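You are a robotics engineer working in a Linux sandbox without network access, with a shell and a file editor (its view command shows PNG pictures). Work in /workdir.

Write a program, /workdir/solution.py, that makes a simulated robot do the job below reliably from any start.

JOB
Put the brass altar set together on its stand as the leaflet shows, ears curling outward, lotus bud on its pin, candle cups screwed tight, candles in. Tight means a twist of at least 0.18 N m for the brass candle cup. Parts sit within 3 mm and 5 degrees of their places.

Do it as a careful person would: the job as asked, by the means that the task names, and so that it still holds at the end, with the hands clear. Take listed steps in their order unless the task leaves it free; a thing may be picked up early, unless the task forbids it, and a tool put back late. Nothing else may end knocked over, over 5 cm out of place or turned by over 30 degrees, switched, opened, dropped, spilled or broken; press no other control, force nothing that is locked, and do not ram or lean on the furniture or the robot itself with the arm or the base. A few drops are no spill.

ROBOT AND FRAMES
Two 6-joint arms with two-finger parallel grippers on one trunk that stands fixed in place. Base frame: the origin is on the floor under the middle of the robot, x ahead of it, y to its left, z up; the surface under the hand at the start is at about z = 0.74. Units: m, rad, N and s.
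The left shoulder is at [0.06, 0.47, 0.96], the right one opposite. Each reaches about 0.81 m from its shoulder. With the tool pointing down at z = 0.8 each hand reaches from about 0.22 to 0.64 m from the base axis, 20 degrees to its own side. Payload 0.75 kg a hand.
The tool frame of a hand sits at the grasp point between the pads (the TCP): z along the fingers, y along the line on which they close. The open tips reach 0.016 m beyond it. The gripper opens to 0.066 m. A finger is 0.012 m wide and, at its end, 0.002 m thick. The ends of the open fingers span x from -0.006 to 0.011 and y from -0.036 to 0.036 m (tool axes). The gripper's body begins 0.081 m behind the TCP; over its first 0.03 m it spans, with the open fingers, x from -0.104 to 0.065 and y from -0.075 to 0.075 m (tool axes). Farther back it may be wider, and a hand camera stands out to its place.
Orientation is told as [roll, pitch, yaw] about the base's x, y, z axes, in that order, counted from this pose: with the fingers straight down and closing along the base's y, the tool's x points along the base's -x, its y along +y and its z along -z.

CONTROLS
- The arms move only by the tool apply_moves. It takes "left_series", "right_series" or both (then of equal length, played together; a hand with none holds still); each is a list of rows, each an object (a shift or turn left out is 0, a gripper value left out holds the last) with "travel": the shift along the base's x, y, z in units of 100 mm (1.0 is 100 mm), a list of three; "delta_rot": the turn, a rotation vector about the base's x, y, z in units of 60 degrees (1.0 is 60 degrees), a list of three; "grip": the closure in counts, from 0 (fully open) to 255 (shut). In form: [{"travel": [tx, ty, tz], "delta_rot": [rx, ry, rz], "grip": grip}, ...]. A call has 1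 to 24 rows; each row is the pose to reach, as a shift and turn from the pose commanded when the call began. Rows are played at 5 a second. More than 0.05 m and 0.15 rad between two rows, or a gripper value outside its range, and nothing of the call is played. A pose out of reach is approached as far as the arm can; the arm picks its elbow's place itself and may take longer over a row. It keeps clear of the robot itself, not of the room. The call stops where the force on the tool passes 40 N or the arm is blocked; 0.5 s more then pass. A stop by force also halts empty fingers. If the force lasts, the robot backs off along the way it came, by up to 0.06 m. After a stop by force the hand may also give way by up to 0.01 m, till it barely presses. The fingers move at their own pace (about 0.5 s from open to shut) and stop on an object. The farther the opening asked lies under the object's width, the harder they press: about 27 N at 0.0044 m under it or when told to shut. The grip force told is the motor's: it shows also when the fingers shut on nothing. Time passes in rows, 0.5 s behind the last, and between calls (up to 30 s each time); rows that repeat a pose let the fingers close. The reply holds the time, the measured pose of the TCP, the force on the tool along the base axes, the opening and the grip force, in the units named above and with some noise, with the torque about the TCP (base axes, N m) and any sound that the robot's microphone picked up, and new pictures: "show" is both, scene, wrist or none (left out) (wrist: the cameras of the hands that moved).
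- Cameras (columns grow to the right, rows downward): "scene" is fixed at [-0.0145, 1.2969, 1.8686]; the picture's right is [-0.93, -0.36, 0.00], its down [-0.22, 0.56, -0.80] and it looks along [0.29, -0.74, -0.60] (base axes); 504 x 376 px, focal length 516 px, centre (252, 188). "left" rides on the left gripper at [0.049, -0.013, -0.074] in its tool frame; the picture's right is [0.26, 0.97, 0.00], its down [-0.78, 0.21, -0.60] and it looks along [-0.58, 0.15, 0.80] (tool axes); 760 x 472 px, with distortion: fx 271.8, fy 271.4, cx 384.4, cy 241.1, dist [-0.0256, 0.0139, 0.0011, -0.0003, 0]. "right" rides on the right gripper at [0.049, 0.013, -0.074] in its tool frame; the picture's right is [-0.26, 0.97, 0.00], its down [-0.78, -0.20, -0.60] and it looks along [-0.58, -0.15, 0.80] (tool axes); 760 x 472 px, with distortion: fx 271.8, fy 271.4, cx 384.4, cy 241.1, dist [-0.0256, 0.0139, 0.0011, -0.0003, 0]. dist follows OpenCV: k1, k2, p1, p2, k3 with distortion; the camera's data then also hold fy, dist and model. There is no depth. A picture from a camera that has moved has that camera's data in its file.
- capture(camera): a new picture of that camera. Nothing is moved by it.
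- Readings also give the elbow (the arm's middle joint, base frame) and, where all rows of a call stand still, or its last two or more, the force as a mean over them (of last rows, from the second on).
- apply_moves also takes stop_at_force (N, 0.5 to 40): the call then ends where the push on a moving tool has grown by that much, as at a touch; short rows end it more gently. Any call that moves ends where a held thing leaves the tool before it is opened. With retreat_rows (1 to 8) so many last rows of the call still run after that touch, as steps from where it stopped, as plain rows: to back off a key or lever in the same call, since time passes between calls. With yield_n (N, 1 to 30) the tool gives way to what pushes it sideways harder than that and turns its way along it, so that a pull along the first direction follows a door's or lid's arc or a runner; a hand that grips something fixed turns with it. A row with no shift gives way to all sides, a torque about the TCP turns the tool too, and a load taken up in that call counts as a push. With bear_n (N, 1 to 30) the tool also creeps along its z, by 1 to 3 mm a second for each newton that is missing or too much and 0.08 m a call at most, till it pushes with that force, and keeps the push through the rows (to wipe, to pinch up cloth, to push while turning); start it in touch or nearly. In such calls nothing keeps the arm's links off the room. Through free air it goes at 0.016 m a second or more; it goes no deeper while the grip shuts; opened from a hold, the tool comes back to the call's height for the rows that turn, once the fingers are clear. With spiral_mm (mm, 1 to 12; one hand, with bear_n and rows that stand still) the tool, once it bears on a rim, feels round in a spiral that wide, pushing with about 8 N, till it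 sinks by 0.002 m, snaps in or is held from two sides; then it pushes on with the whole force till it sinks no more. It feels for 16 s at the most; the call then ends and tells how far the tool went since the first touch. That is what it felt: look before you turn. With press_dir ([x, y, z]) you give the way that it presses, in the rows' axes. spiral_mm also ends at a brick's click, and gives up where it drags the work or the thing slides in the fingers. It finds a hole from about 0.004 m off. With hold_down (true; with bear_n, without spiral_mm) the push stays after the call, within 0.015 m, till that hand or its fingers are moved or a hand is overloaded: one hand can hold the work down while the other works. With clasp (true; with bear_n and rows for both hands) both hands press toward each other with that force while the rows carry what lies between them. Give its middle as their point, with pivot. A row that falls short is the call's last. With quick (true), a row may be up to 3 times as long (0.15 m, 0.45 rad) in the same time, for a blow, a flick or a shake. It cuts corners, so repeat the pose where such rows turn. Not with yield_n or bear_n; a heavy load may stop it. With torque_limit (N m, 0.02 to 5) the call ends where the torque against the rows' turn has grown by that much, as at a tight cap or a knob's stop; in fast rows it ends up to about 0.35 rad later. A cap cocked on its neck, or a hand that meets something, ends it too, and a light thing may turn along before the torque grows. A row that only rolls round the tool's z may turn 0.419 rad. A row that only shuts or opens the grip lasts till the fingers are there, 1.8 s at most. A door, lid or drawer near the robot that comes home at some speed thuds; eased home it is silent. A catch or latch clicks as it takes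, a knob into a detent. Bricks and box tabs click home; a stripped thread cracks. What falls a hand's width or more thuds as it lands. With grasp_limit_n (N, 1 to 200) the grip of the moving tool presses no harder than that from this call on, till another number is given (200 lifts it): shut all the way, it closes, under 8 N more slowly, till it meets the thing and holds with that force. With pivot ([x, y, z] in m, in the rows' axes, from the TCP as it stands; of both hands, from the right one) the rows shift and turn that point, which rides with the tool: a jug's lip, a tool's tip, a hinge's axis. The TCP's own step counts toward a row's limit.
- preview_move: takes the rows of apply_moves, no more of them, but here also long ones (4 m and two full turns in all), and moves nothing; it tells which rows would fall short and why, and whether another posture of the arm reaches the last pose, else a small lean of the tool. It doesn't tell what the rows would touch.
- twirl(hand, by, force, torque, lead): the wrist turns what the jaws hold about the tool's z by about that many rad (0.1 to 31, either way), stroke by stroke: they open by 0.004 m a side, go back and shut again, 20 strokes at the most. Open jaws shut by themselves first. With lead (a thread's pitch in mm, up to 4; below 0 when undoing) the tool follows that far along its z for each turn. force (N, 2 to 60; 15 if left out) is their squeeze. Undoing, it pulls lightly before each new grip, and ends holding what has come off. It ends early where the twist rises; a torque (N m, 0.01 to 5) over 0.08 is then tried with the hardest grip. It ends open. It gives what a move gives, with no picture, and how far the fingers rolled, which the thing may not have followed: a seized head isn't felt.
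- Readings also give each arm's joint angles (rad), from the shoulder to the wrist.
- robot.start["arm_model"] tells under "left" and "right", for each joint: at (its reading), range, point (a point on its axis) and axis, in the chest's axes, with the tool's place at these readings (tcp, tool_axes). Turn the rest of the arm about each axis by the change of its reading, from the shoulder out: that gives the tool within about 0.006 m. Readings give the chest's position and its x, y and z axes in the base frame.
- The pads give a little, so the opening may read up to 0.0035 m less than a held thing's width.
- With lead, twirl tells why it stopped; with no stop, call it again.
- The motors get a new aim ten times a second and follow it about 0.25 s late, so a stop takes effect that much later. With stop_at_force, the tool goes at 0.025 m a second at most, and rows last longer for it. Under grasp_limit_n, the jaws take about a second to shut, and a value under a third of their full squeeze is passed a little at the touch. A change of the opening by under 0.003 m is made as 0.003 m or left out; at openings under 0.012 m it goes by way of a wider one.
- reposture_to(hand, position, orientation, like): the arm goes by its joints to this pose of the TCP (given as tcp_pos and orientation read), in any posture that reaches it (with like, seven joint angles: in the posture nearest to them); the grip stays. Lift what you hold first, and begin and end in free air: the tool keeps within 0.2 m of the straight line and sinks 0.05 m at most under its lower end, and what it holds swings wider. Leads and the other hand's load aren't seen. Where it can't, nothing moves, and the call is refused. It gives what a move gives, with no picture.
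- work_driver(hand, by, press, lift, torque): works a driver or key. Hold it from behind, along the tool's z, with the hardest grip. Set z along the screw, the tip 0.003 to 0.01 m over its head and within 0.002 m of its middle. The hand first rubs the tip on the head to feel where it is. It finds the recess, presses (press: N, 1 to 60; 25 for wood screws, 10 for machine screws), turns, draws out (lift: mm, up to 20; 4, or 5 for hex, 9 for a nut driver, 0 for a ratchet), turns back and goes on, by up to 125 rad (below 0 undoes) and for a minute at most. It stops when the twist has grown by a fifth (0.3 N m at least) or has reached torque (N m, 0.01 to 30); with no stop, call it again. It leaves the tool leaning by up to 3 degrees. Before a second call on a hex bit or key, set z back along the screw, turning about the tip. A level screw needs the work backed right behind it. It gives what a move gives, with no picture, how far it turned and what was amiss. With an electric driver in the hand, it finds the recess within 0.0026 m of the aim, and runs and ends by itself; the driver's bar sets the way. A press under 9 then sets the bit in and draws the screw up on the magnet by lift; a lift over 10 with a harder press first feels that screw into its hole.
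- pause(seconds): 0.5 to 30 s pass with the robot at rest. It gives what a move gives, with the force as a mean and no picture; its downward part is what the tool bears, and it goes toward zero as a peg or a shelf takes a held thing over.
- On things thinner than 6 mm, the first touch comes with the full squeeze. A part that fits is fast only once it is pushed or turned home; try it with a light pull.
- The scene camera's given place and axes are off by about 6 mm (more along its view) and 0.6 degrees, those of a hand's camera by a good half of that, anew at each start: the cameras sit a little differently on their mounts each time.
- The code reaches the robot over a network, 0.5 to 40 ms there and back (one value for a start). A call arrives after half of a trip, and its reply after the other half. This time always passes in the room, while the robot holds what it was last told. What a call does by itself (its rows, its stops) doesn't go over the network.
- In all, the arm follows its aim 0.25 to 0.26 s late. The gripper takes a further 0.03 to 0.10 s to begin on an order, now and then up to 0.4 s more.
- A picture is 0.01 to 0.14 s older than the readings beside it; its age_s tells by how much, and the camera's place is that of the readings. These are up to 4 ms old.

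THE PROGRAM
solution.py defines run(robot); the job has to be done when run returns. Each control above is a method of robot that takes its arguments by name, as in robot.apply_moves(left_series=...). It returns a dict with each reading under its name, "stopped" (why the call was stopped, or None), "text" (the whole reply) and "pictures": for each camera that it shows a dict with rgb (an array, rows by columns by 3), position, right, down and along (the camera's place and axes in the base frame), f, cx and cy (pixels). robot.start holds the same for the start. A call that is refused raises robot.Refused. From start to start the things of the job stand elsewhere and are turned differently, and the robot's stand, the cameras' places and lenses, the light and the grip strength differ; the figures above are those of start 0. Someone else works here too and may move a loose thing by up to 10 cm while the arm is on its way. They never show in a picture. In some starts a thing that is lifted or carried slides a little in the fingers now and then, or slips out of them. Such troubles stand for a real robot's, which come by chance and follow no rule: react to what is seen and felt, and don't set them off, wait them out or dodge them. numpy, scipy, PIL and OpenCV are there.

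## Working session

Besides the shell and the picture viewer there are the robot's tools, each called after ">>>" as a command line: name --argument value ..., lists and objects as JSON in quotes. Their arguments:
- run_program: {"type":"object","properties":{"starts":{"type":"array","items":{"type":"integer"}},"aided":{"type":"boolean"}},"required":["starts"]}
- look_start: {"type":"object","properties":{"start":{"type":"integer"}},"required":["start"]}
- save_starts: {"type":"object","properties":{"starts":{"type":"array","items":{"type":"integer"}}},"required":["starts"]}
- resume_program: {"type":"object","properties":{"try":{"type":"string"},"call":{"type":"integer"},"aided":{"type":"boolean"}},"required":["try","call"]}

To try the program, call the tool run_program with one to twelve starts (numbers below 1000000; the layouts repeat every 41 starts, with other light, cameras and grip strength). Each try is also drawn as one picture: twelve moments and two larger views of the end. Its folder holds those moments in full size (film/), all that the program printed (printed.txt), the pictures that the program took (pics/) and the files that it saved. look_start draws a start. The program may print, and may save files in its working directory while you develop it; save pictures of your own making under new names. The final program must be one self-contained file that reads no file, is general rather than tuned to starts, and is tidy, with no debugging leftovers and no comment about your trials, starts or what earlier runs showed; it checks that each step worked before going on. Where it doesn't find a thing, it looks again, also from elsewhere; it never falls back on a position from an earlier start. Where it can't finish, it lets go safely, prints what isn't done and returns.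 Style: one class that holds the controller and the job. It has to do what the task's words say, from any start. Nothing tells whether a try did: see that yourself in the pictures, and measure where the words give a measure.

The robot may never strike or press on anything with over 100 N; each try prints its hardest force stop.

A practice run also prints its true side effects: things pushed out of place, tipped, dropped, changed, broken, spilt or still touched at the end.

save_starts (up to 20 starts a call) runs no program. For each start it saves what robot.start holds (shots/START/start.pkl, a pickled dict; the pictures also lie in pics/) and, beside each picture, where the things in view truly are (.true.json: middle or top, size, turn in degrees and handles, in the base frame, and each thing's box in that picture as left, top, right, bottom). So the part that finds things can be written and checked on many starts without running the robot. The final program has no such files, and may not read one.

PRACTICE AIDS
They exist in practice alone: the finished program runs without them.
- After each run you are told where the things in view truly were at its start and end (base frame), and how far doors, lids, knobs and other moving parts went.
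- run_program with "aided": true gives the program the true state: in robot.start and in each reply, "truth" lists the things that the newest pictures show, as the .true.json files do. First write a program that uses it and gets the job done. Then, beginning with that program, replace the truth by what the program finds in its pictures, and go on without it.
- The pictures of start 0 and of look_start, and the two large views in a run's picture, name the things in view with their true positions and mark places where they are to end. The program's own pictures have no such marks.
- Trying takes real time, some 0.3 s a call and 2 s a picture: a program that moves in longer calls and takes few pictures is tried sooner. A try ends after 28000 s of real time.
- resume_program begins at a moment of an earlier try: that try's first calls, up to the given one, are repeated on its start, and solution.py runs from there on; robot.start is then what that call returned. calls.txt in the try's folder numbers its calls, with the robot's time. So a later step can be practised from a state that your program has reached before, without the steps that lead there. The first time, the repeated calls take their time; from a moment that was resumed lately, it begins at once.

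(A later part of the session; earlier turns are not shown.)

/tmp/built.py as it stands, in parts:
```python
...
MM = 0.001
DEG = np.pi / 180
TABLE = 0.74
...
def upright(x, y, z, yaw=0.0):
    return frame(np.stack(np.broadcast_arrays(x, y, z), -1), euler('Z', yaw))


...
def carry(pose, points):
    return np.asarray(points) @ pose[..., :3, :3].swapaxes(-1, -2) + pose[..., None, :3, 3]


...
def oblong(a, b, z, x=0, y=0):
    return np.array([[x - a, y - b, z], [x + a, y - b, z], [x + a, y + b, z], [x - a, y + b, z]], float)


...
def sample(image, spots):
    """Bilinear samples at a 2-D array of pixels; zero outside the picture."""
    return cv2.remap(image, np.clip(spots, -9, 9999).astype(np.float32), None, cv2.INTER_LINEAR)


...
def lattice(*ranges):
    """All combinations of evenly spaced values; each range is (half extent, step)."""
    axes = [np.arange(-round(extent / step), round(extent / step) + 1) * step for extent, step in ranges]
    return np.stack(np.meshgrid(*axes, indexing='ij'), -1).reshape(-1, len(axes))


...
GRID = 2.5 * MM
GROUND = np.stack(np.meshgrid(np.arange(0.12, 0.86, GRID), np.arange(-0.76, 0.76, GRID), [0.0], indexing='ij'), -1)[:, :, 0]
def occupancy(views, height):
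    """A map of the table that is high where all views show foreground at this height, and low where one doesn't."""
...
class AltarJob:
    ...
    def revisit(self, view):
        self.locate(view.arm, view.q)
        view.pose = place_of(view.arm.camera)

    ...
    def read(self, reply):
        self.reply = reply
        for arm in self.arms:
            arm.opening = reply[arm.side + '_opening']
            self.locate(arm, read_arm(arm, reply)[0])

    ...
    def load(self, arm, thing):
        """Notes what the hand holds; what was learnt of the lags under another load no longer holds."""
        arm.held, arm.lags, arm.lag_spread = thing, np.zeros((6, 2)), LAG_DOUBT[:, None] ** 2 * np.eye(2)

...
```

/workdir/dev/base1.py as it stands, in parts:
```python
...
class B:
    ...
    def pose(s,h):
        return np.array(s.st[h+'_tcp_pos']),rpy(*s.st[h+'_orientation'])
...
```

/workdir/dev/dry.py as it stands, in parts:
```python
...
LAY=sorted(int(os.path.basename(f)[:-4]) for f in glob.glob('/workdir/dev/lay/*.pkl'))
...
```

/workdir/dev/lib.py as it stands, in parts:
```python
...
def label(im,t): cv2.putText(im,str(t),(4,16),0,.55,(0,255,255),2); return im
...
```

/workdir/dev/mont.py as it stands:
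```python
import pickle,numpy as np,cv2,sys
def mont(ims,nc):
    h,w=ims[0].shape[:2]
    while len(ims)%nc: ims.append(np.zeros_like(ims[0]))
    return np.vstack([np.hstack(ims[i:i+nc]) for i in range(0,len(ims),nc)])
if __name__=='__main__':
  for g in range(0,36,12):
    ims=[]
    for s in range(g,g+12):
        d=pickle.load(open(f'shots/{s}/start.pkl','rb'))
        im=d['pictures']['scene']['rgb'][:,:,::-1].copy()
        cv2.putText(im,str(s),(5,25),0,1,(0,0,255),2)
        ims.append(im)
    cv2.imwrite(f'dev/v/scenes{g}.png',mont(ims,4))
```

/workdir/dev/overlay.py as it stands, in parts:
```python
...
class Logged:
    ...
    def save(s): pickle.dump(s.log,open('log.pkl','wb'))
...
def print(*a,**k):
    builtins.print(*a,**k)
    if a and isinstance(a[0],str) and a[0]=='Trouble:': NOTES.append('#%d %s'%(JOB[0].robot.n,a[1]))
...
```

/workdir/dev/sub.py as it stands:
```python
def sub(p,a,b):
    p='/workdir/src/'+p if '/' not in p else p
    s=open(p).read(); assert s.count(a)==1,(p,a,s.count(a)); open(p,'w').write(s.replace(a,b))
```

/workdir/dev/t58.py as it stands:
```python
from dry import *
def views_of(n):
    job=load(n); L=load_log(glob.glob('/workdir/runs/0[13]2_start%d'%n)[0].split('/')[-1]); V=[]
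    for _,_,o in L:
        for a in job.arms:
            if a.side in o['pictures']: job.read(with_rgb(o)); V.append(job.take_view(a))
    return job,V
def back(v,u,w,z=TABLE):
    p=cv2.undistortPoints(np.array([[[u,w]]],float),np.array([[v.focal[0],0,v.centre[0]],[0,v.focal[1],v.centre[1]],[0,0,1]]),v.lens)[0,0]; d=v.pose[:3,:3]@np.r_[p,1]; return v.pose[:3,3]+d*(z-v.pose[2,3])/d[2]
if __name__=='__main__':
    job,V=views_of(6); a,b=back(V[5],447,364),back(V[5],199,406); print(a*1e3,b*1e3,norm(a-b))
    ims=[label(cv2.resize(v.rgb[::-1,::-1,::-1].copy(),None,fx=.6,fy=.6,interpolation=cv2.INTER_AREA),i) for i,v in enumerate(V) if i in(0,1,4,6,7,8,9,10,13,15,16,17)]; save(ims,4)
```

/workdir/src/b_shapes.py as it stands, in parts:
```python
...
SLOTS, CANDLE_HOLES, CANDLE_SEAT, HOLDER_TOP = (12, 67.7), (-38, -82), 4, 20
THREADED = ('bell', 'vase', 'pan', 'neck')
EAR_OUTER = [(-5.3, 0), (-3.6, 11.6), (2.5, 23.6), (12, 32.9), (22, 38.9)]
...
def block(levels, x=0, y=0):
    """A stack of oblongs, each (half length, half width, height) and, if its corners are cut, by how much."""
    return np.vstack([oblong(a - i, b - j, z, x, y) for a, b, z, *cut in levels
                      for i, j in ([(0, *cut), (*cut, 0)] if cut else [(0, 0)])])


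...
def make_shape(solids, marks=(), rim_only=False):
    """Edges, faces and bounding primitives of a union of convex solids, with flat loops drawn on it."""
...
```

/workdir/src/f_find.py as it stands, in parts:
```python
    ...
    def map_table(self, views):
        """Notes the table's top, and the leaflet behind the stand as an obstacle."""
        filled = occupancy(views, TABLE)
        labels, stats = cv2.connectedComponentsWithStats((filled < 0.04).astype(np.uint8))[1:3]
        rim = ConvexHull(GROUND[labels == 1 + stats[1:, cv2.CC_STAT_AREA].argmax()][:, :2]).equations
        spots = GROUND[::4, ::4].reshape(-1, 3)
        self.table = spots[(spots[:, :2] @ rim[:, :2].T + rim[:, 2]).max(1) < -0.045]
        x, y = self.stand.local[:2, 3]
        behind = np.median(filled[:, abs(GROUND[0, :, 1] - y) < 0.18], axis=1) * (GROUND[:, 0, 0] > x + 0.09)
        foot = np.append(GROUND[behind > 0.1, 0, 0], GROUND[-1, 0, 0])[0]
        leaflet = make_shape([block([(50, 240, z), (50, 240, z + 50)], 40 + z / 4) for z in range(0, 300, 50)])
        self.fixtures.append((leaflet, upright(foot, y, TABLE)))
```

View /workdir/dev/v/a.png

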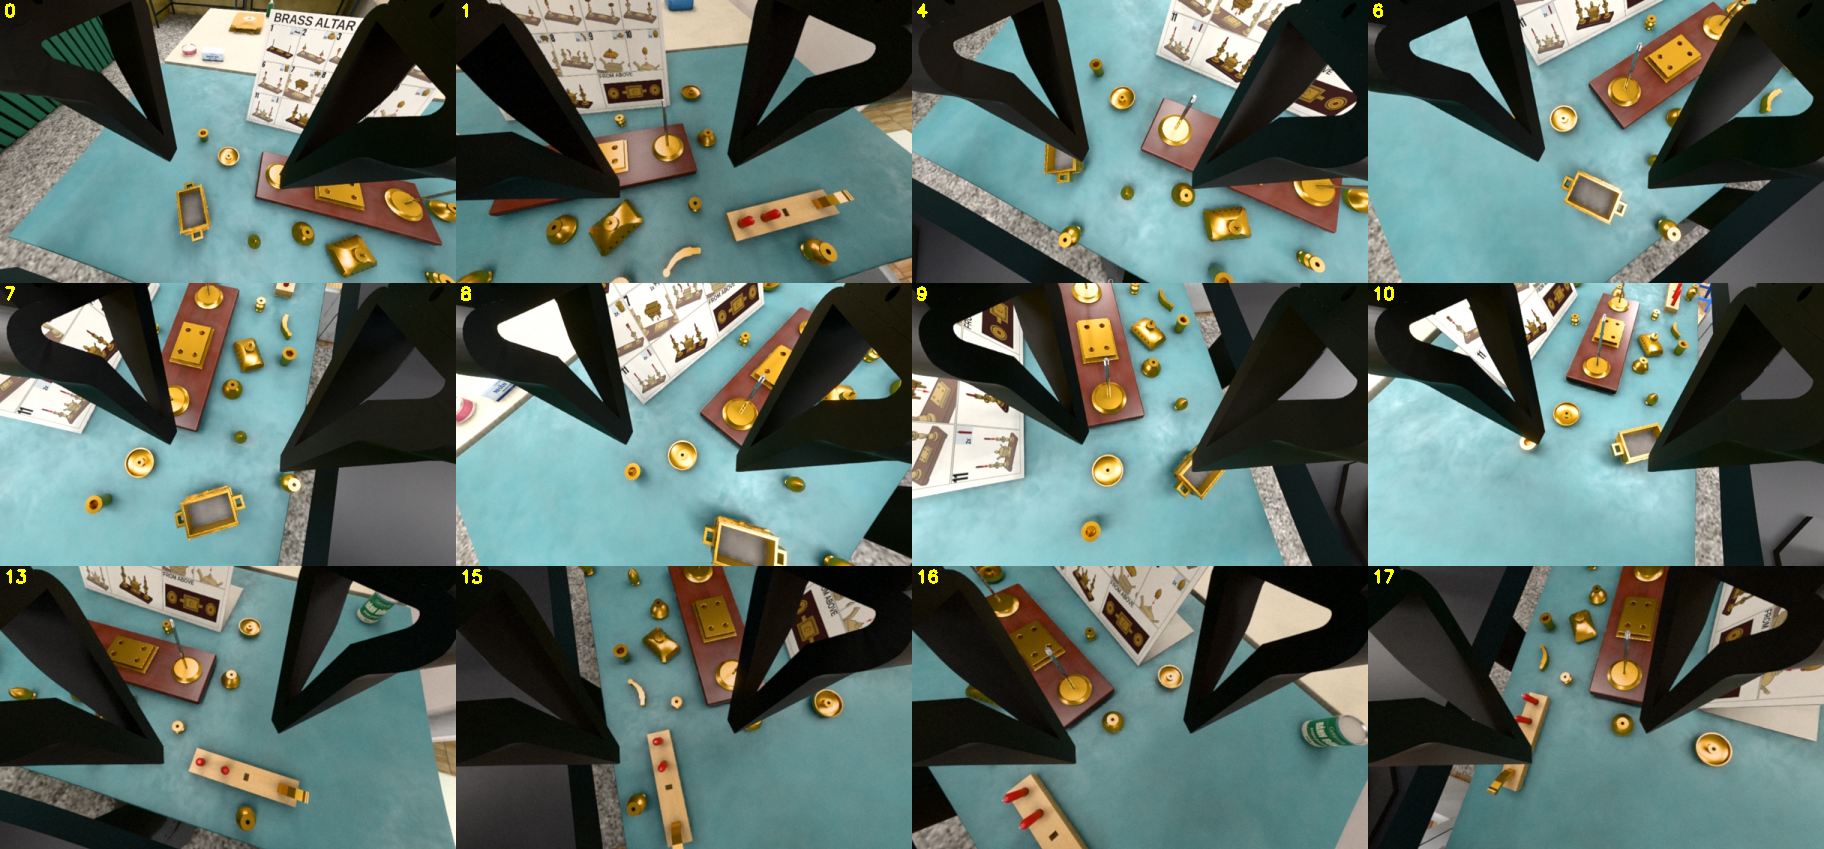

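```bash
cd /workdir; cat src/c_vision.py; cat dev/lib.py dev/sub.py
```

```text
# ---------------------------------------------------------------- pictures

GRAZING = 0.1  # a face seen flatter than this mirrors what lies behind it and doesn't show


def camera_pose(picture):
    axes = np.array([picture['right'], picture['down'], picture['along']], float).T
    return frame(picture['position'], Rotation.from_matrix(axes).as_matrix())


def tinted(logs):
    """Log colours with more weight on hue than on brightness."""
    return logs * 3 ** 0.5 + logs.mean(-1, keepdims=True) * (3 ** -0.5 - 3 ** 0.5)


def make_view(picture):
    """A picture with its lens, its colours, their slopes, and how much warmer than the table each pixel is."""
    shades = picture['rgb'].astype(np.float32) + 25
    logs = cv2.GaussianBlur(np.log(shades), (0, 0), 0.7)
    warmth = logs[..., 0] - logs[..., 2]
    table = np.median(np.append(warmth[(warmth < -0.03) & (logs[..., 1] > np.log(100))], -0.25))
    soft = cv2.GaussianBlur(tinted(logs), (0, 0), 0.8)
    return Record(rgb=picture['rgb'], shades=cv2.GaussianBlur(shades, (0, 0), 0.7),
                  foreground=np.clip((warmth - float(table) - 0.15) / 0.35, 0, 1),
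                  slopes=[cv2.Sobel(soft, cv2.CV_32F, i, 1 - i, scale=0.25) for i in (1, 0)],
                  focal=np.array([picture['f'], picture.get('fy', picture['f'])]),
                  centre=np.array([picture['cx'], picture['cy']]), lens=np.array(picture.get('dist', np.zeros(5))),
                  free=np.ones(warmth.shape, np.float32))


def pixels(view, points):
    """Pixels of points given in the camera's axes; points far outside the field of view stay outside."""
    flat = points[..., :2] / np.maximum(points[..., 2:], 1e-3)
    x, y = flat[..., 0], flat[..., 1]
    k1, k2, p1, p2, _ = view.lens
    square = np.minimum(x * x + y * y, 4)
    gain = 1 + k1 * square + k2 * square ** 2 + np.clip(2 * p1 * y + 2 * p2 * x, -0.1, 0.1)
    return np.stack([x * gain + p2 * square, y * gain + p1 * square], -1) * view.focal + view.centre


def project(view, points):
    return pixels(view, (points - view.pose[:3, 3]) @ view.pose[:3, :3])


def sample(image, spots):
    """Bilinear samples at a 2-D array of pixels; zero outside the picture."""
    return cv2.remap(image, np.clip(spots, -9, 9999).astype(np.float32), None, cv2.INTER_LINEAR)


def silhouette(view, solids, pose):
    """The pixels that convex solids cover."""
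    covered = np.zeros(view.free.shape, np.uint8)
    for solid in solids:
        points = carry(inv(view.pose) @ pose, solid)
        front, back = points[points[:, 2] >= 0.004], points[points[:, 2] < 0.004]
        if len(front):
            share = (front[:, None, 2:] - 0.004) / (front[:, None, 2:] - back[:, 2:])
            points = np.vstack([front, (front[:, None] + share * (back - front[:, None])).reshape(-1, 3)])
            points = points / points[:, 2:]
            loop = points[cv2.convexHull(points[:, :2].astype(np.float32), returnPoints=False)[:, 0]]
            loop = np.linspace(loop, np.roll(loop, -1, 0), 12, endpoint=False, axis=1).reshape(-1, 3)
            cv2.fillPoly(covered, [(np.clip(pixels(view, loop), -2e4, 2e4) * 16).astype(np.int32)], 1, shift=4)
    return covered


def hidden(shape, points, eye):
    """Which points the shape hides from the eye, all in the shape's axes."""
    here = points @ shape.planes[:, :3].T + shape.planes[:, 3]
    there = shape.planes[:, :3] @ eye + shape.planes[:, 3]
    with np.errstate(divide='ignore', invalid='ignore'):
        share = here / (here - there)
    enter = np.maximum.reduceat(np.where(here > 0, np.where(there > 0, 2, share), 0), shape.first, axis=1)
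    leave = np.minimum.reduceat(np.where((here <= 0) & (there > 0), share, 1), shape.first, axis=1)
    return (enter < leave).any(1)


def outline(view, shape, pose, others=(), spacing=3.0, rim_only=False):
    """Evenly spaced points on the visible edges of a shape, with their pixels and outward normals."""
    eye = carry(inv(pose), view.pose[None, :3, 3])[0]
    sight = eye - shape.ends.mean(1, keepdims=True)
    facing = (sight * shape.normals).sum(2) > GRAZING * norm(sight, axis=2)
    limb = facing[:, 0] != facing[:, 1]
    rim_only = rim_only or shape.rim_only
    edges = np.nonzero(limb if rim_only else limb | (facing[:, 0] & shape.sharp))[0]
    start, along = shape.ends[edges, 0], shape.ends[edges, 1] - shape.ends[edges, 0]
    sight = sight[edges, 0]
    counts = norm(np.cross(along, sight), axis=1) / np.maximum((sight ** 2).sum(1), 9e-4) * view.focal[0] / spacing
    marks = np.arange(0.5, counts.sum() - 1e-6)
    i = np.searchsorted(np.cumsum(counts), marks)
    points = start[i] + along[i] * (1 - (np.cumsum(counts)[i] - marks) / counts[i])[:, None]
    outward = shape.normals[edges[i]].sum(1)
    outward /= norm(outward, axis=1)[:, None] + 1e-9
    across = np.cross(along[i], points - eye)
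    across *= (np.where((across * outward).sum(1) < 0, -1, 1) / (norm(across, axis=1) + 1e-12))[:, None]
    spots = project(view, carry(pose, points))
    keep = sample(view.free, spots[None])[0] > 0.99 if len(i) else np.zeros(0, bool)
    keep[keep] = ~hidden(shape, (points + 2e-4 * outward)[keep], eye)
    if rim_only:
        keep[keep] = ~hidden(shape, (eye + 3 * (points + 3e-4 * across - eye))[keep], eye)
    for other, place in others:
        relative = inv(place) @ pose
        origin = carry(relative, eye[None])[0]
        ends = carry(relative, points + 2e-4 * outward)
        rays = ends - origin
        share = np.clip((rays @ (other.middle - origin)) / (rays * rays).sum(1), 0, 1)
        near = keep & (norm(origin + share[:, None] * rays - other.middle, axis=1) < other.radius)
        if near.any():
            keep[near] = ~hidden(other, ends[near], origin)
    points, spots = points[keep], spots[keep]
    tangent = project(view, carry(pose, points + 1e-3 * along[i][keep])) - spots
    normals = tangent[:, ::-1] * [1, -1] / (norm(tangent, axis=1)[:, None] + 1e-12)
    side = ((project(view, carry(pose, points + 1e-4 * across[keep])) - spots) * normals).sum(1)
    return Record(points=points, spots=spots, normals=normals * np.where(side < 0, -1, 1)[:, None],
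                  limb=limb[edges[i]][keep], share=keep.mean() if len(keep) else 0.0)


def edges_near(view, line, reach):
    """Offsets and strengths of the colour steps along each normal of an outline."""
    steps = np.arange(-reach, reach + 0.01, 0.5)
    normals = line.normals[:, None]
    spots, tangents = line.spots[:, None] + steps[:, None] * normals, normals[..., ::-1] * [-1, 1]
    ahead, behind = (sum(sample(view.shades, spots + side * normals + k * tangents) for k in (-1, 0, 1))
                     for side in (0.7, -0.7))
    level = np.sqrt(ahead.max(1, keepdims=True) * np.maximum(ahead.min(1, keepdims=True), 75)) + 1
    size = norm(tinted((ahead - behind) / level), axis=2) * (sample(view.free, spots) > 0.99)
    before, at, after = size[:, :-2], size[:, 1:-1], size[:, 2:]
    peak = (at >= before) & (at > after) & (before > 0) & (after > 0)
    fine = np.clip((before - after) / np.minimum(before - 2 * at + after, -1e-6), -1, 1) / 4
    return steps[1:-1] + fine, peak * (at ** 2 / (at ** 2 + 0.15 ** 2)) ** 2


def pull(edges, at, width):
    """How far, and how surely, the picture's edges pull outline points that have moved by `at`."""
    offsets, strengths = edges
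    offsets = offsets - at[:, None]
    weights = strengths * np.exp(-0.5 * (offsets / width) ** 2)
    total = weights.sum(1)
    return (weights * offsets).sum(1) / (total + 1e-9), total / (total + 0.25)


def pixel_slopes(view, pose, line):
    """Pixel shift along each normal for a step of the thing (shift, and turn about its origin)."""
    axes, levers = view.pose[:3, :3], line.points @ pose[:3, :3].T
    points = (pose[:3, 3] + levers - view.pose[:3, 3]) @ axes
    flat = line.normals * view.focal / points[:, 2:]
    shift = np.c_[flat, -(flat * points[:, :2]).sum(1) / points[:, 2]] @ axes.T
    return np.c_[shift, np.cross(levers, shift)]


def lever(offset):
    """Turns a step about one point into the same step about a point that lies `offset` from it."""
    matrix = np.eye(6)
    matrix[:3, 3:] = np.cross(np.eye(3), offset).T
    return matrix


def contrast(view, line, poses, depth=2.0):
    """For each pose: summed foreground inside less outside the outline, and the number of points seen."""
    spots = project(view, carry(poses, line.points))
    seen = sample(view.free, spots)
    step = sample(view.foreground, spots - depth * line.normals) - sample(view.foreground, spots + depth * line.normals)
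    return (step * seen).sum(1), seen.sum(1)


def edginess(view, line, poses):
    """For each pose: summed strength of the colour steps across the outline, and the number of points seen."""
    spots = project(view, carry(poses, line.points))
    seen = sample(view.free, spots)
    x, y = (sample(slope, spots) for slope in view.slopes)
    nx, ny = line.normals[:, :1], line.normals[:, 1:]
    across, along = ((x * nx + y * ny) ** 2).sum(2), ((y * nx - x * ny) ** 2).sum(2)
    return (np.maximum(across - 2 * along, 0) / (across + 0.15 ** 2) * seen).sum(1), seen.sum(1)


def match(views, shape, poses, others=(), measures=(contrast, edginess), spacing=4.0):
    """How well the pictures show the shape at each of some nearby poses (0 to 1), and on how many points."""
    base = poses[norm(poses[:, :3, 3] - poses[:, :3, 3].mean(0), axis=1).argmin()]
    score, count = np.zeros(len(poses)), np.zeros(len(poses))
    for measure in measures:
        total, count = np.zeros(len(poses)), np.zeros(len(poses))
        for view in views:
            line = outline(view, shape, base, others, spacing, rim_only=measure is contrast)
            if len(line.points) >= 6:
                value, seen = measure(view, line, poses)
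                total, count = total + value, count + seen
        score += total / (count + 8) / len(measures)
    return score, count


def lattice(*ranges):
    """All combinations of evenly spaced values; each range is (half extent, step)."""
    axes = [np.arange(-round(extent / step), round(extent / step) + 1) * step for extent, step in ranges]
    return np.stack(np.meshgrid(*axes, indexing='ij'), -1).reshape(-1, len(axes))


def seek(view, shape, pose, spread, others, seed):
    """The step, within what the covariance `spread` allows, that brings an outline near the picture's edges."""
    random, stiffness = np.random.default_rng(seed), inv(spread)
    step, cloud = np.zeros(6), spread
    size = shape.halves.max(0).min() * view.focal[0] / norm(carry(pose, shape.middle[None])[0] - view.pose[:3, 3])
    for _ in range(9):
        line = outline(view, shape, nudged(pose, step), others, spacing=4 + size / 8)
        if len(line.points) < 8:
            break
        slopes = pixel_slopes(view, nudged(pose, step), line)
        blur = np.sqrt(((slopes @ cloud) * slopes).sum(1).mean())
        if blur < 1.2:
            break
        rim = outline(view, shape, nudged(pose, step), others, spacing=4 + size / 8, rim_only=True)
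        steps = step + 1.3 * random.standard_normal((500, 6)) @ np.linalg.cholesky(cloud).T
        poses = nudged(pose, steps)
        score = edginess(view, line, poses)[0] / len(line.points) - 0.004 * ((steps @ stiffness) * steps).sum(1)
        if len(rim.points):
            score += contrast(view, rim, poses, np.clip(blur / 2, 2, 2 + size / 2))[0] / (len(rim.points) + 10)
        best = steps[np.argsort(-score)[:25]]
        step = best[:4].mean(0)
        cloud = (best - step).T @ (best - step) / len(best) + 0.03 * cloud
    return step


def align(view, shape, pose, spread, others, step):
    """Draws a shape's edges onto the picture's: the step, the information gained, and the share of edges that show."""
    stiffness = inv(spread)
    for width in (2.0, 1.2, 0.9):
        moved, before = nudged(pose, step), step
        line = outline(view, shape, moved, others, spacing=2.5)
        if len(line.points) < 12:
            return Record(step=np.zeros(6), information=np.zeros((6, 6)), support=0.0, count=0, surprise=0.0, share=0.0)
        edges, slopes = edges_near(view, line, np.ceil(3 * width)), pixel_slopes(view, moved, line)
        for _ in range(3):
            offsets, weights = pull(edges, slopes @ (step - before), width)
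            weighted = slopes.T * weights / (3 * width ** 2)
            step = step + np.linalg.solve(weighted @ slopes + stiffness, weighted @ offsets - stiffness @ step)
    return Record(step=step, information=weighted @ slopes, support=(weights * (abs(offsets) < 1)).mean(),
                  count=len(weights), surprise=np.sqrt(step @ stiffness @ step), share=line.share)


def fit(view, shape, pose, spread, others=(), tries=1):
    """The best alignment of a shape with a picture, from where it is thought to be and from some searches round it."""
    starts = [np.zeros(6)] + [seek(view, shape, pose, spread, others, seed) for seed in range(tries)]
    fits = [align(view, shape, pose, spread, others, start) for start in starts]
    count = np.median([found.count for found in fits])
    return max(fits, key=lambda found: found.support * min(found.count / (count + 1), 1) - 0.003 * found.surprise ** 2)


GRID = 2.5 * MM
GROUND = np.stack(np.meshgrid(np.arange(0.12, 0.86, GRID), np.arange(-0.76, 0.76, GRID), [0.0], indexing='ij'), -1)[:, :, 0]


def occupancy(views, height):
    """A map of the table that is high where all views show foreground at this height, and low where one doesn't."""
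    points, total, weight = GROUND + height * UP, 0, 0
    for view in views:
        spots = project(view, points)
        seen = sample(view.unexplained, spots) * np.minimum(0.3 / norm(points - view.pose[:3, 3], axis=2), 1) ** 2
        total, weight = total + seen * sample(view.foreground, spots), weight + seen
    return (((total + 0.03) / (weight + 0.06)) ** 2).astype(np.float32)


def footprint(shape, axes):
    """A filter that answers to the shape's outline from above, with free table round it."""
    half = int((shape.radius + norm(shape.middle)) / GRID) + 8
    inside = np.zeros((2 * half + 1, 2 * half + 1), np.uint8)
    for solid in shape.solids:
        cells = ((solid @ axes.T)[:, 1::-1] / GRID + half) * 16
        cv2.fillConvexPoly(inside, cv2.convexHull(cells.astype(np.int32)), 1, shift=4)
    around = cv2.dilate(inside, cv2.getStructuringElement(cv2.MORPH_ELLIPSE, (11, 11))) - inside
    return (inside / inside.sum() - around / around.sum()).astype(np.float32)


def clearest(views, point, count=7):
    """The views that show a point from nearest by."""
    worth = [sample(view.free, project(view, point + lattice(*[(0.012, 0.012)] * 3))[None]).mean()
             / norm(point - view.pose[:3, 3]) for view in views]
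    return [views[i] for i in np.argsort(worth)[::-1][:count] if worth[i] > 0]


def bore_shows(views, shape, pose):
    """How much darker than the face round it the middle of a part's top is (0 to 1)."""
    points = carry(pose, np.vstack([ring(1.2, 0, count=4), ring(6.5, 0, count=8)]) * MM + shape.corners[:, 2].max() * UP)
    spots = [project(view, points)[None] for view in views]
    shades = [tinted(np.log(sample(view.shades, at)[0])).sum(1)
              for view, at in zip(views, spots) if sample(view.free, at).min() > 0.99]
    return np.median([np.clip(np.median(shade[4:]) - shade[:4].min(), 0, 1) for shade in shades]) if shades else 0.5
import pickle,time,glob,sys,os
from mont import mont
def load_src():
    return ''.join(open(f).read() for f in sorted(glob.glob('/workdir/src/[a-z]_*.py')))
open('/tmp/built.py','w').write(load_src())
exec(compile(load_src(),'/tmp/built.py','exec'))
np.set_printoptions(suppress=True,precision=2,linewidth=190)
def run_dir(tag): return '/workdir/runs/'+tag
def load_log(tag):
    d=run_dir(tag); L=pickle.load(open(d+'/log.pkl','rb'))
    F={h:iter(sorted(glob.glob(f'{d}/pics/*_{h}.png'),key=lambda f:int(os.path.basename(f).split('_')[0]))) for h in('left','right','scene')}
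    for name,kw,o in L:
        for h,p in o['pictures'].items(): p['file']=next(F[h],None)
    return L
def with_rgb(o):
    for p in o['pictures'].values():
        if 'rgb' not in p: p['rgb']=cv2.imread(p['file'])[:,:,::-1].copy()
    return o
def draw(view,items,k=1,roi=None,img=None,flip=True):
    im=cv2.resize((view.rgb if img is None else img)[:,:,::-1].copy(),None,fx=k,fy=k,interpolation=cv2.INTER_CUBIC)
    for i,(S,T,*c) in enumerate(items):
        o=outline(view,S,T,[x[:2] for x in items[:i]+items[i+1:]],spacing=3/k**.5)
        for u,v in (o.spots+.5)*k-.5: cv2.circle(im,(int(round(u)),int(round(v))),0 if k<3 else 1,c[0] if c else (255,0,255),-1)
    if roi is not None:
        x0,y0,x1,y1=[int(a*k) for a in roi]; P=2000; im=cv2.copyMakeBorder(im,P,P,P,P,cv2.BORDER_CONSTANT)[y0+P:y1+P,x0+P:x1+P]
    return np.ascontiguousarray(im[::-1,::-1] if flip else im)
def label(im,t): cv2.putText(im,str(t),(4,16),0,.55,(0,255,255),2); return im
def save(ims,nc,name='a'): cv2.imwrite(f'/workdir/dev/v/{name}.png',mont(list(ims),nc))
class Fake:
    def __init__(s,start): s.start=start
def survey_views(tag):
    L=load_log(tag); job=AltarJob(Fake(with_rgb(L[0][2]))); views=[]; truth={}
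    for n,kw,o in L:
        job.read(with_rgb(o))
        for a in job.arms:
            if a.side in o['pictures']: views.append(job.take_view(a))
        for t in o.get('truth',[]): truth[tuple(t['centre'])]=t
    return job,views,list(truth.values())
TAGS=['012_start%d'%i for i in(0,1,2,4,8,10,22,36)]
NM=dict(bell='bell',vase='vase',pan='pan',neck='neck',cup='cup',bud='bud',pot='pot',lid='lid',ear='ear',candle='altar candle')
def middle(t):
    c=carry(place_of(t),t.shape.corners); return (c.min(0)+c.max(0))/2 if t.kind!='ear' else carry(place_of(t),t.shape.middle[None])[0]
def compare(job,truth):
    P=[]
    for t in truth:
        k=[k for k,v in NM.items() if v in t['name']]
        c=[x for x in job.things if k and x.kind==k[0]]
        if k: 
            if not c: print('   MISSING',t); continue
            x=min(c,key=lambda x:norm(middle(x)-t['centre'])); P.append((k[0],middle(x)[:2],np.array(t['centre'][:2])))
    A=np.array([p[1] for p in P]); B=np.array([p[2] for p in P]); ok=np.array([p[0]!='ear' for p in P])&(norm(A-B,axis=1)<.02)
    a,b=A[ok].mean(0),B[ok].mean(0); u,v=A[ok]-a,B[ok]-b; th=np.arctan2((u[:,0]*v[:,1]-u[:,1]*v[:,0]).sum(),(u*v).sum()); sc=(norm(v)/norm(u))
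    e=((A-a)@euler('Z',th)[:2,:2].T*sc+b-B)*1e3
    print('   shift',(a-b)*1e3,'turn %.2f scale %.4f'%(np.degrees(th),sc),' '.join('%s%.1f'%(p[0][:2],x) for p,x in zip(P,norm(e,axis=1))))
def sub(p,a,b):
    p='/workdir/src/'+p if '/' not in p else p
    s=open(p).read(); assert s.count(a)==1,(p,a,s.count(a)); open(p,'w').write(s.replace(a,b))
```

```bash
cd /workdir/dev; cat > t59.py <<'E'
from t58 import *
def ray(v,u,w):
    p=cv2.undistortPoints(np.array([[[u,w]]],float),np.array([[v.focal[0],0,v.centre[0]],[0,v.focal[1],v.centre[1]],[0,0,1]]),v.lens)[0,0]; return v.pose[:3,:3]@np.r_[p,1]
job,V=views_of(6); a,b=back(V[5],447,364),back(V[5],199,406); u=(a-b)/norm(a-b)
v=V[0]; print(a,b,back(v,346,268)); a=back(v,346,268)
d=ray(v,316,453); s=((a-v.pose[:3,3])@u)/(d@u); top=v.pose[:3,3]+s*d; print(top,top-a,norm(top-a))
v=V[16]; # view 16: rear foot corner and front corner
for x,y in ((1140-912,665-566),(1204-912,632-566)): print(back(v,759-x/.6,471-y/.6))
E
python3 t59.py; cat ../shots/6/pics/*scene.true.json 2>/dev/null | python3 -c "
import json,sys
for t in json.load(sys.stdin):
    if not any(k in t['name'] for k in ('brass','candle')): print(t)
" | head -20; ls ../shots | wc -l
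```

```text
[0.68 0.27 0.74] [ 0.63 -0.16  0.74] [0.66 0.25 0.74]
[0.66 0.25 1.04] [ 0.01 -0.    0.3 ] 0.3036162922818727
[ 0.63 -0.16  0.74]
[ 0.84 -0.19  0.74]
40Traceback (most recent call last):
  File "<string>", line 4, in <module>
    if not any(k in t['name'] for k in ('brass','candle')): print(t)
           ~~~^^^^^^^^^^^^^^^^^^^^^^^^^^^^^^^^^^^^^^^^^^^^
  File "<string>", line 4, in <genexpr>
    if not any(k in t['name'] for k in ('brass','candle')): print(t)
                    ~^^^^^^^^
TypeError: string indices must be integers, not 'str'
```

```bash
cd /workdir/dev; cat > t60.py <<'E'
from t58 import *
def spot_leaflet(job,filled):
    x, y, yaw = lattice((0.1, 0.005), (0.2, 0.005), (20 * DEG, 2 * DEG)).T
    poses = upright(x + job.stand.local[0, 3] + 0.18, y + job.stand.local[1, 3], TABLE, yaw)
    def share(half, depth):
        rim = np.array([[50, -half, 0], [depth, -half, 0], [depth, half, 0], [50, half, 0]]) * MM
        points = np.linspace(rim[:-1], rim[1:], 12).reshape(-1, 3)
        return np.concatenate([sample(filled, (carry(p, points) - GROUND[0, 0])[..., 1::-1] / GRID).mean(1) for p in np.array_split(poses,4)])
    score = share(204, 8) - share(220, -8)
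    return poses[score.argmax()],score.max()
def one(n):
    job,V=views_of(n)
    for v in V: job.revisit(v); v.unexplained=v.free
    f=occupancy(V,TABLE); P,s=spot_leaflet(job,f)
    im=cv2.cvtColor((f*255).astype(np.uint8),cv2.COLOR_GRAY2BGR)
    c=((carry(P,oblong(50,212,0,50)*MM)-GROUND[0,0])[:,1::-1]/GRID).round().astype(np.int32); cv2.polylines(im,[c],True,(0,0,255))
    print(n,(P[:2,3]-job.stand.local[:2,3])*1e3,np.degrees(np.arctan2(P[1,0],P[0,0])),s,flush=True)
    return label(np.ascontiguousarray(im[::-1,::-1]),n)
if __name__=='__main__':
    save(Pool(2).map(one,[0,3,4,6,8,9,10,13,15,22,36,12]),3)
E
OMP_NUM_THREADS=1 python3 t60.py
```

```text
0 [225. -90.] -4.0 0.37168393
4 [150. 145.] 16.0 0.38880414
3 [120.  65.] 16.0 0.50357985
6 [190.  40.] -4.0 0.44777656
8 [95. 60.] 2.0 0.48363975
10 [ 170. -170.] -16.0 0.45321155
9 [245.  60.] 0.0 0.4491288
13 [155.  45.] 10.0 0.44415256
36 [180. -80.] -8.0 0.4073643
15 [150.  45.] 18.0 0.5179366
22 [ 160. -115.] -20.0 0.49215195
12 [215. -40.] -6.000000000000001 0.41618967
```

View /workdir/dev/v/a.png

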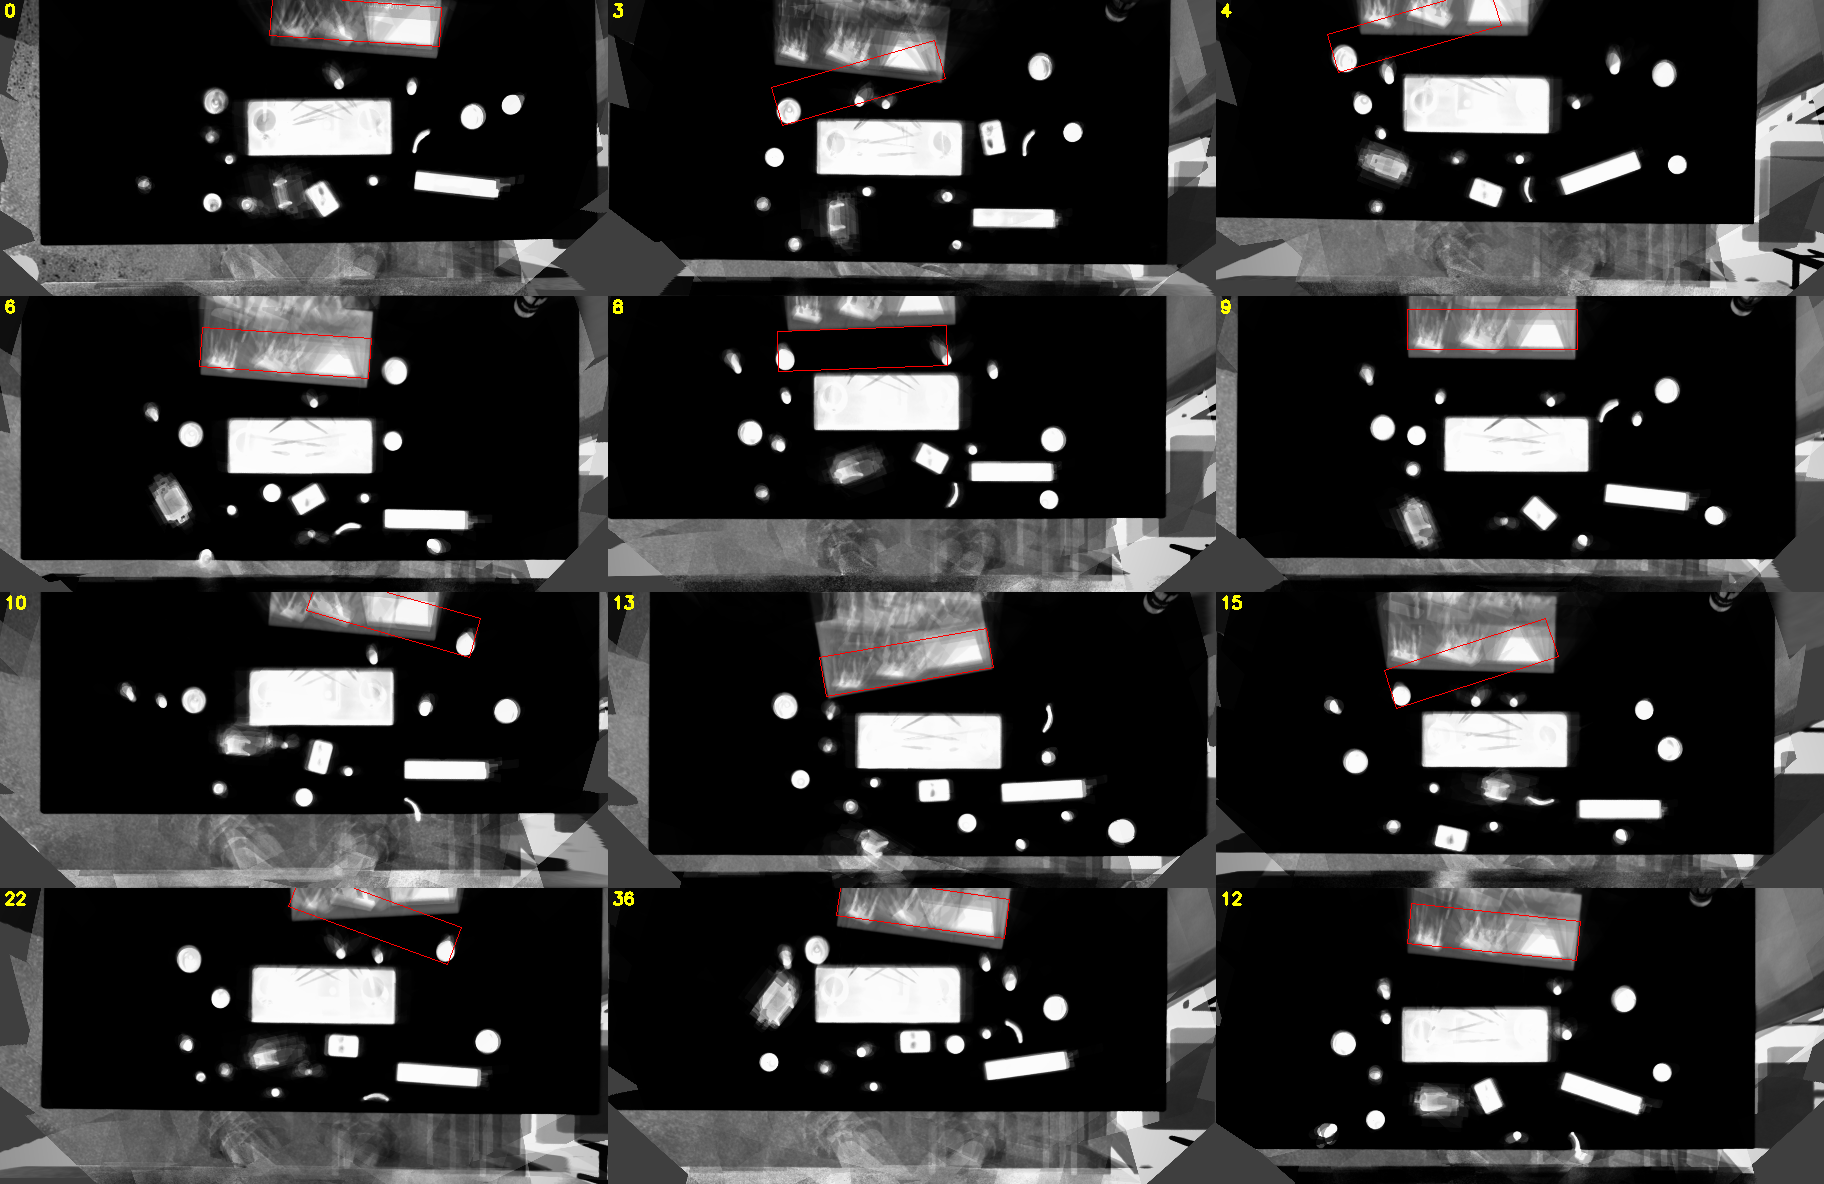

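```bash
cd /workdir/dev; python3 - <<'E'
from sub import sub
s=open('/workdir/src/f_find.py').read()
i=s.index("        x, y = self.stand.local[:2, 3]\n        behind")
s=s[:i]+'''        x, y, yaw = lattice((0.1, 0.006), (0.15, 0.006), (16 * DEG, 2 * DEG)).T
        poses = upright(x + self.stand.local[0, 3] + 0.2, y + self.stand.local[1, 3], TABLE, yaw)

        def covered(inset):
            corners = oblong(25, LEAFLET_SPAN - inset, 0, 25 + inset)[[1, 0, 3, 2]] * MM
            points = carry(poses, np.linspace(corners[:-1], corners[1:], 16).reshape(-1, 3))
            return sample(np.minimum(filled, 0.12), (points - GROUND[0, 0])[..., 1::-1] / GRID) @ np.tile([1, 3, 1], 16)

        leaflet = make_shape([block([(50, LEAFLET_SPAN + 6, z + dz) for dz in (0, 25)], 44 + z / 4) for z in range(0, 300, 25)])
        self.fixtures.append((leaflet, poses[(covered(5) - covered(-5)).argmax()]))
'''
open('/workdir/src/f_find.py','w').write(s)
sub('b_shapes.py',"THREADED = (","LEAFLET_SPAN = 210\nTHREADED = (")
E
cat > t60.py <<'E'
from t58 import *
def one(n):
    job,V=views_of(n)
    for v in V: job.revisit(v); v.unexplained=v.free
    f=occupancy(V,TABLE); job.fixtures=job.fixtures[:1]; job.map_table(V); P=job.fixtures[1][1]
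    im=cv2.cvtColor((f**.5*255).astype(np.uint8),cv2.COLOR_GRAY2BGR)
    c=((carry(P,oblong(50,212,0,50)*MM)-GROUND[0,0])[:,1::-1]/GRID).round().astype(np.int32); cv2.polylines(im,[c],True,(0,0,255))
    print(n,(P[:2,3]-job.stand.local[:2,3])*1e3,np.degrees(np.arctan2(P[1,0],P[0,0])),flush=True)
    d=pickle.load(gzip.open(f'lay/{n}.pkl')); d['fixtures']=job.fixtures; pickle.dump(d,gzip.open(f'lay/{n}.pkl','wb',1))
    return label(np.ascontiguousarray(im[::-1,::-1][:130,150:-150]),n)
if __name__=='__main__':
    save(Pool(2).map(one,LAY),5)
E
OMP_NUM_THREADS=1 python3 t60.py
```

```text
0 [194. -90.] -4.0
3 [188.  78.] -6.000000000000001
1 [176.  36.] 4.0
4 [182.  84.] 0.0
2 [ 188. -114.] 0.0
5 [218.  66.] 0.0
6 [170.  42.] -4.0
9 [218.  60.] 0.0
7 [206.  66.] -6.000000000000001
10 [170. -78.] -6.000000000000001
8 [194.  42.] 2.0
11 [212.  12.] -4.0
12 [188. -36.] -6.000000000000001
15 [176.  66.] -2.0
22 [ 206. -132.] 2.0
13 [152.  42.] 10.0
36 [152. -78.] -8.0
14 [194.  90.] -6.000000000000001
```

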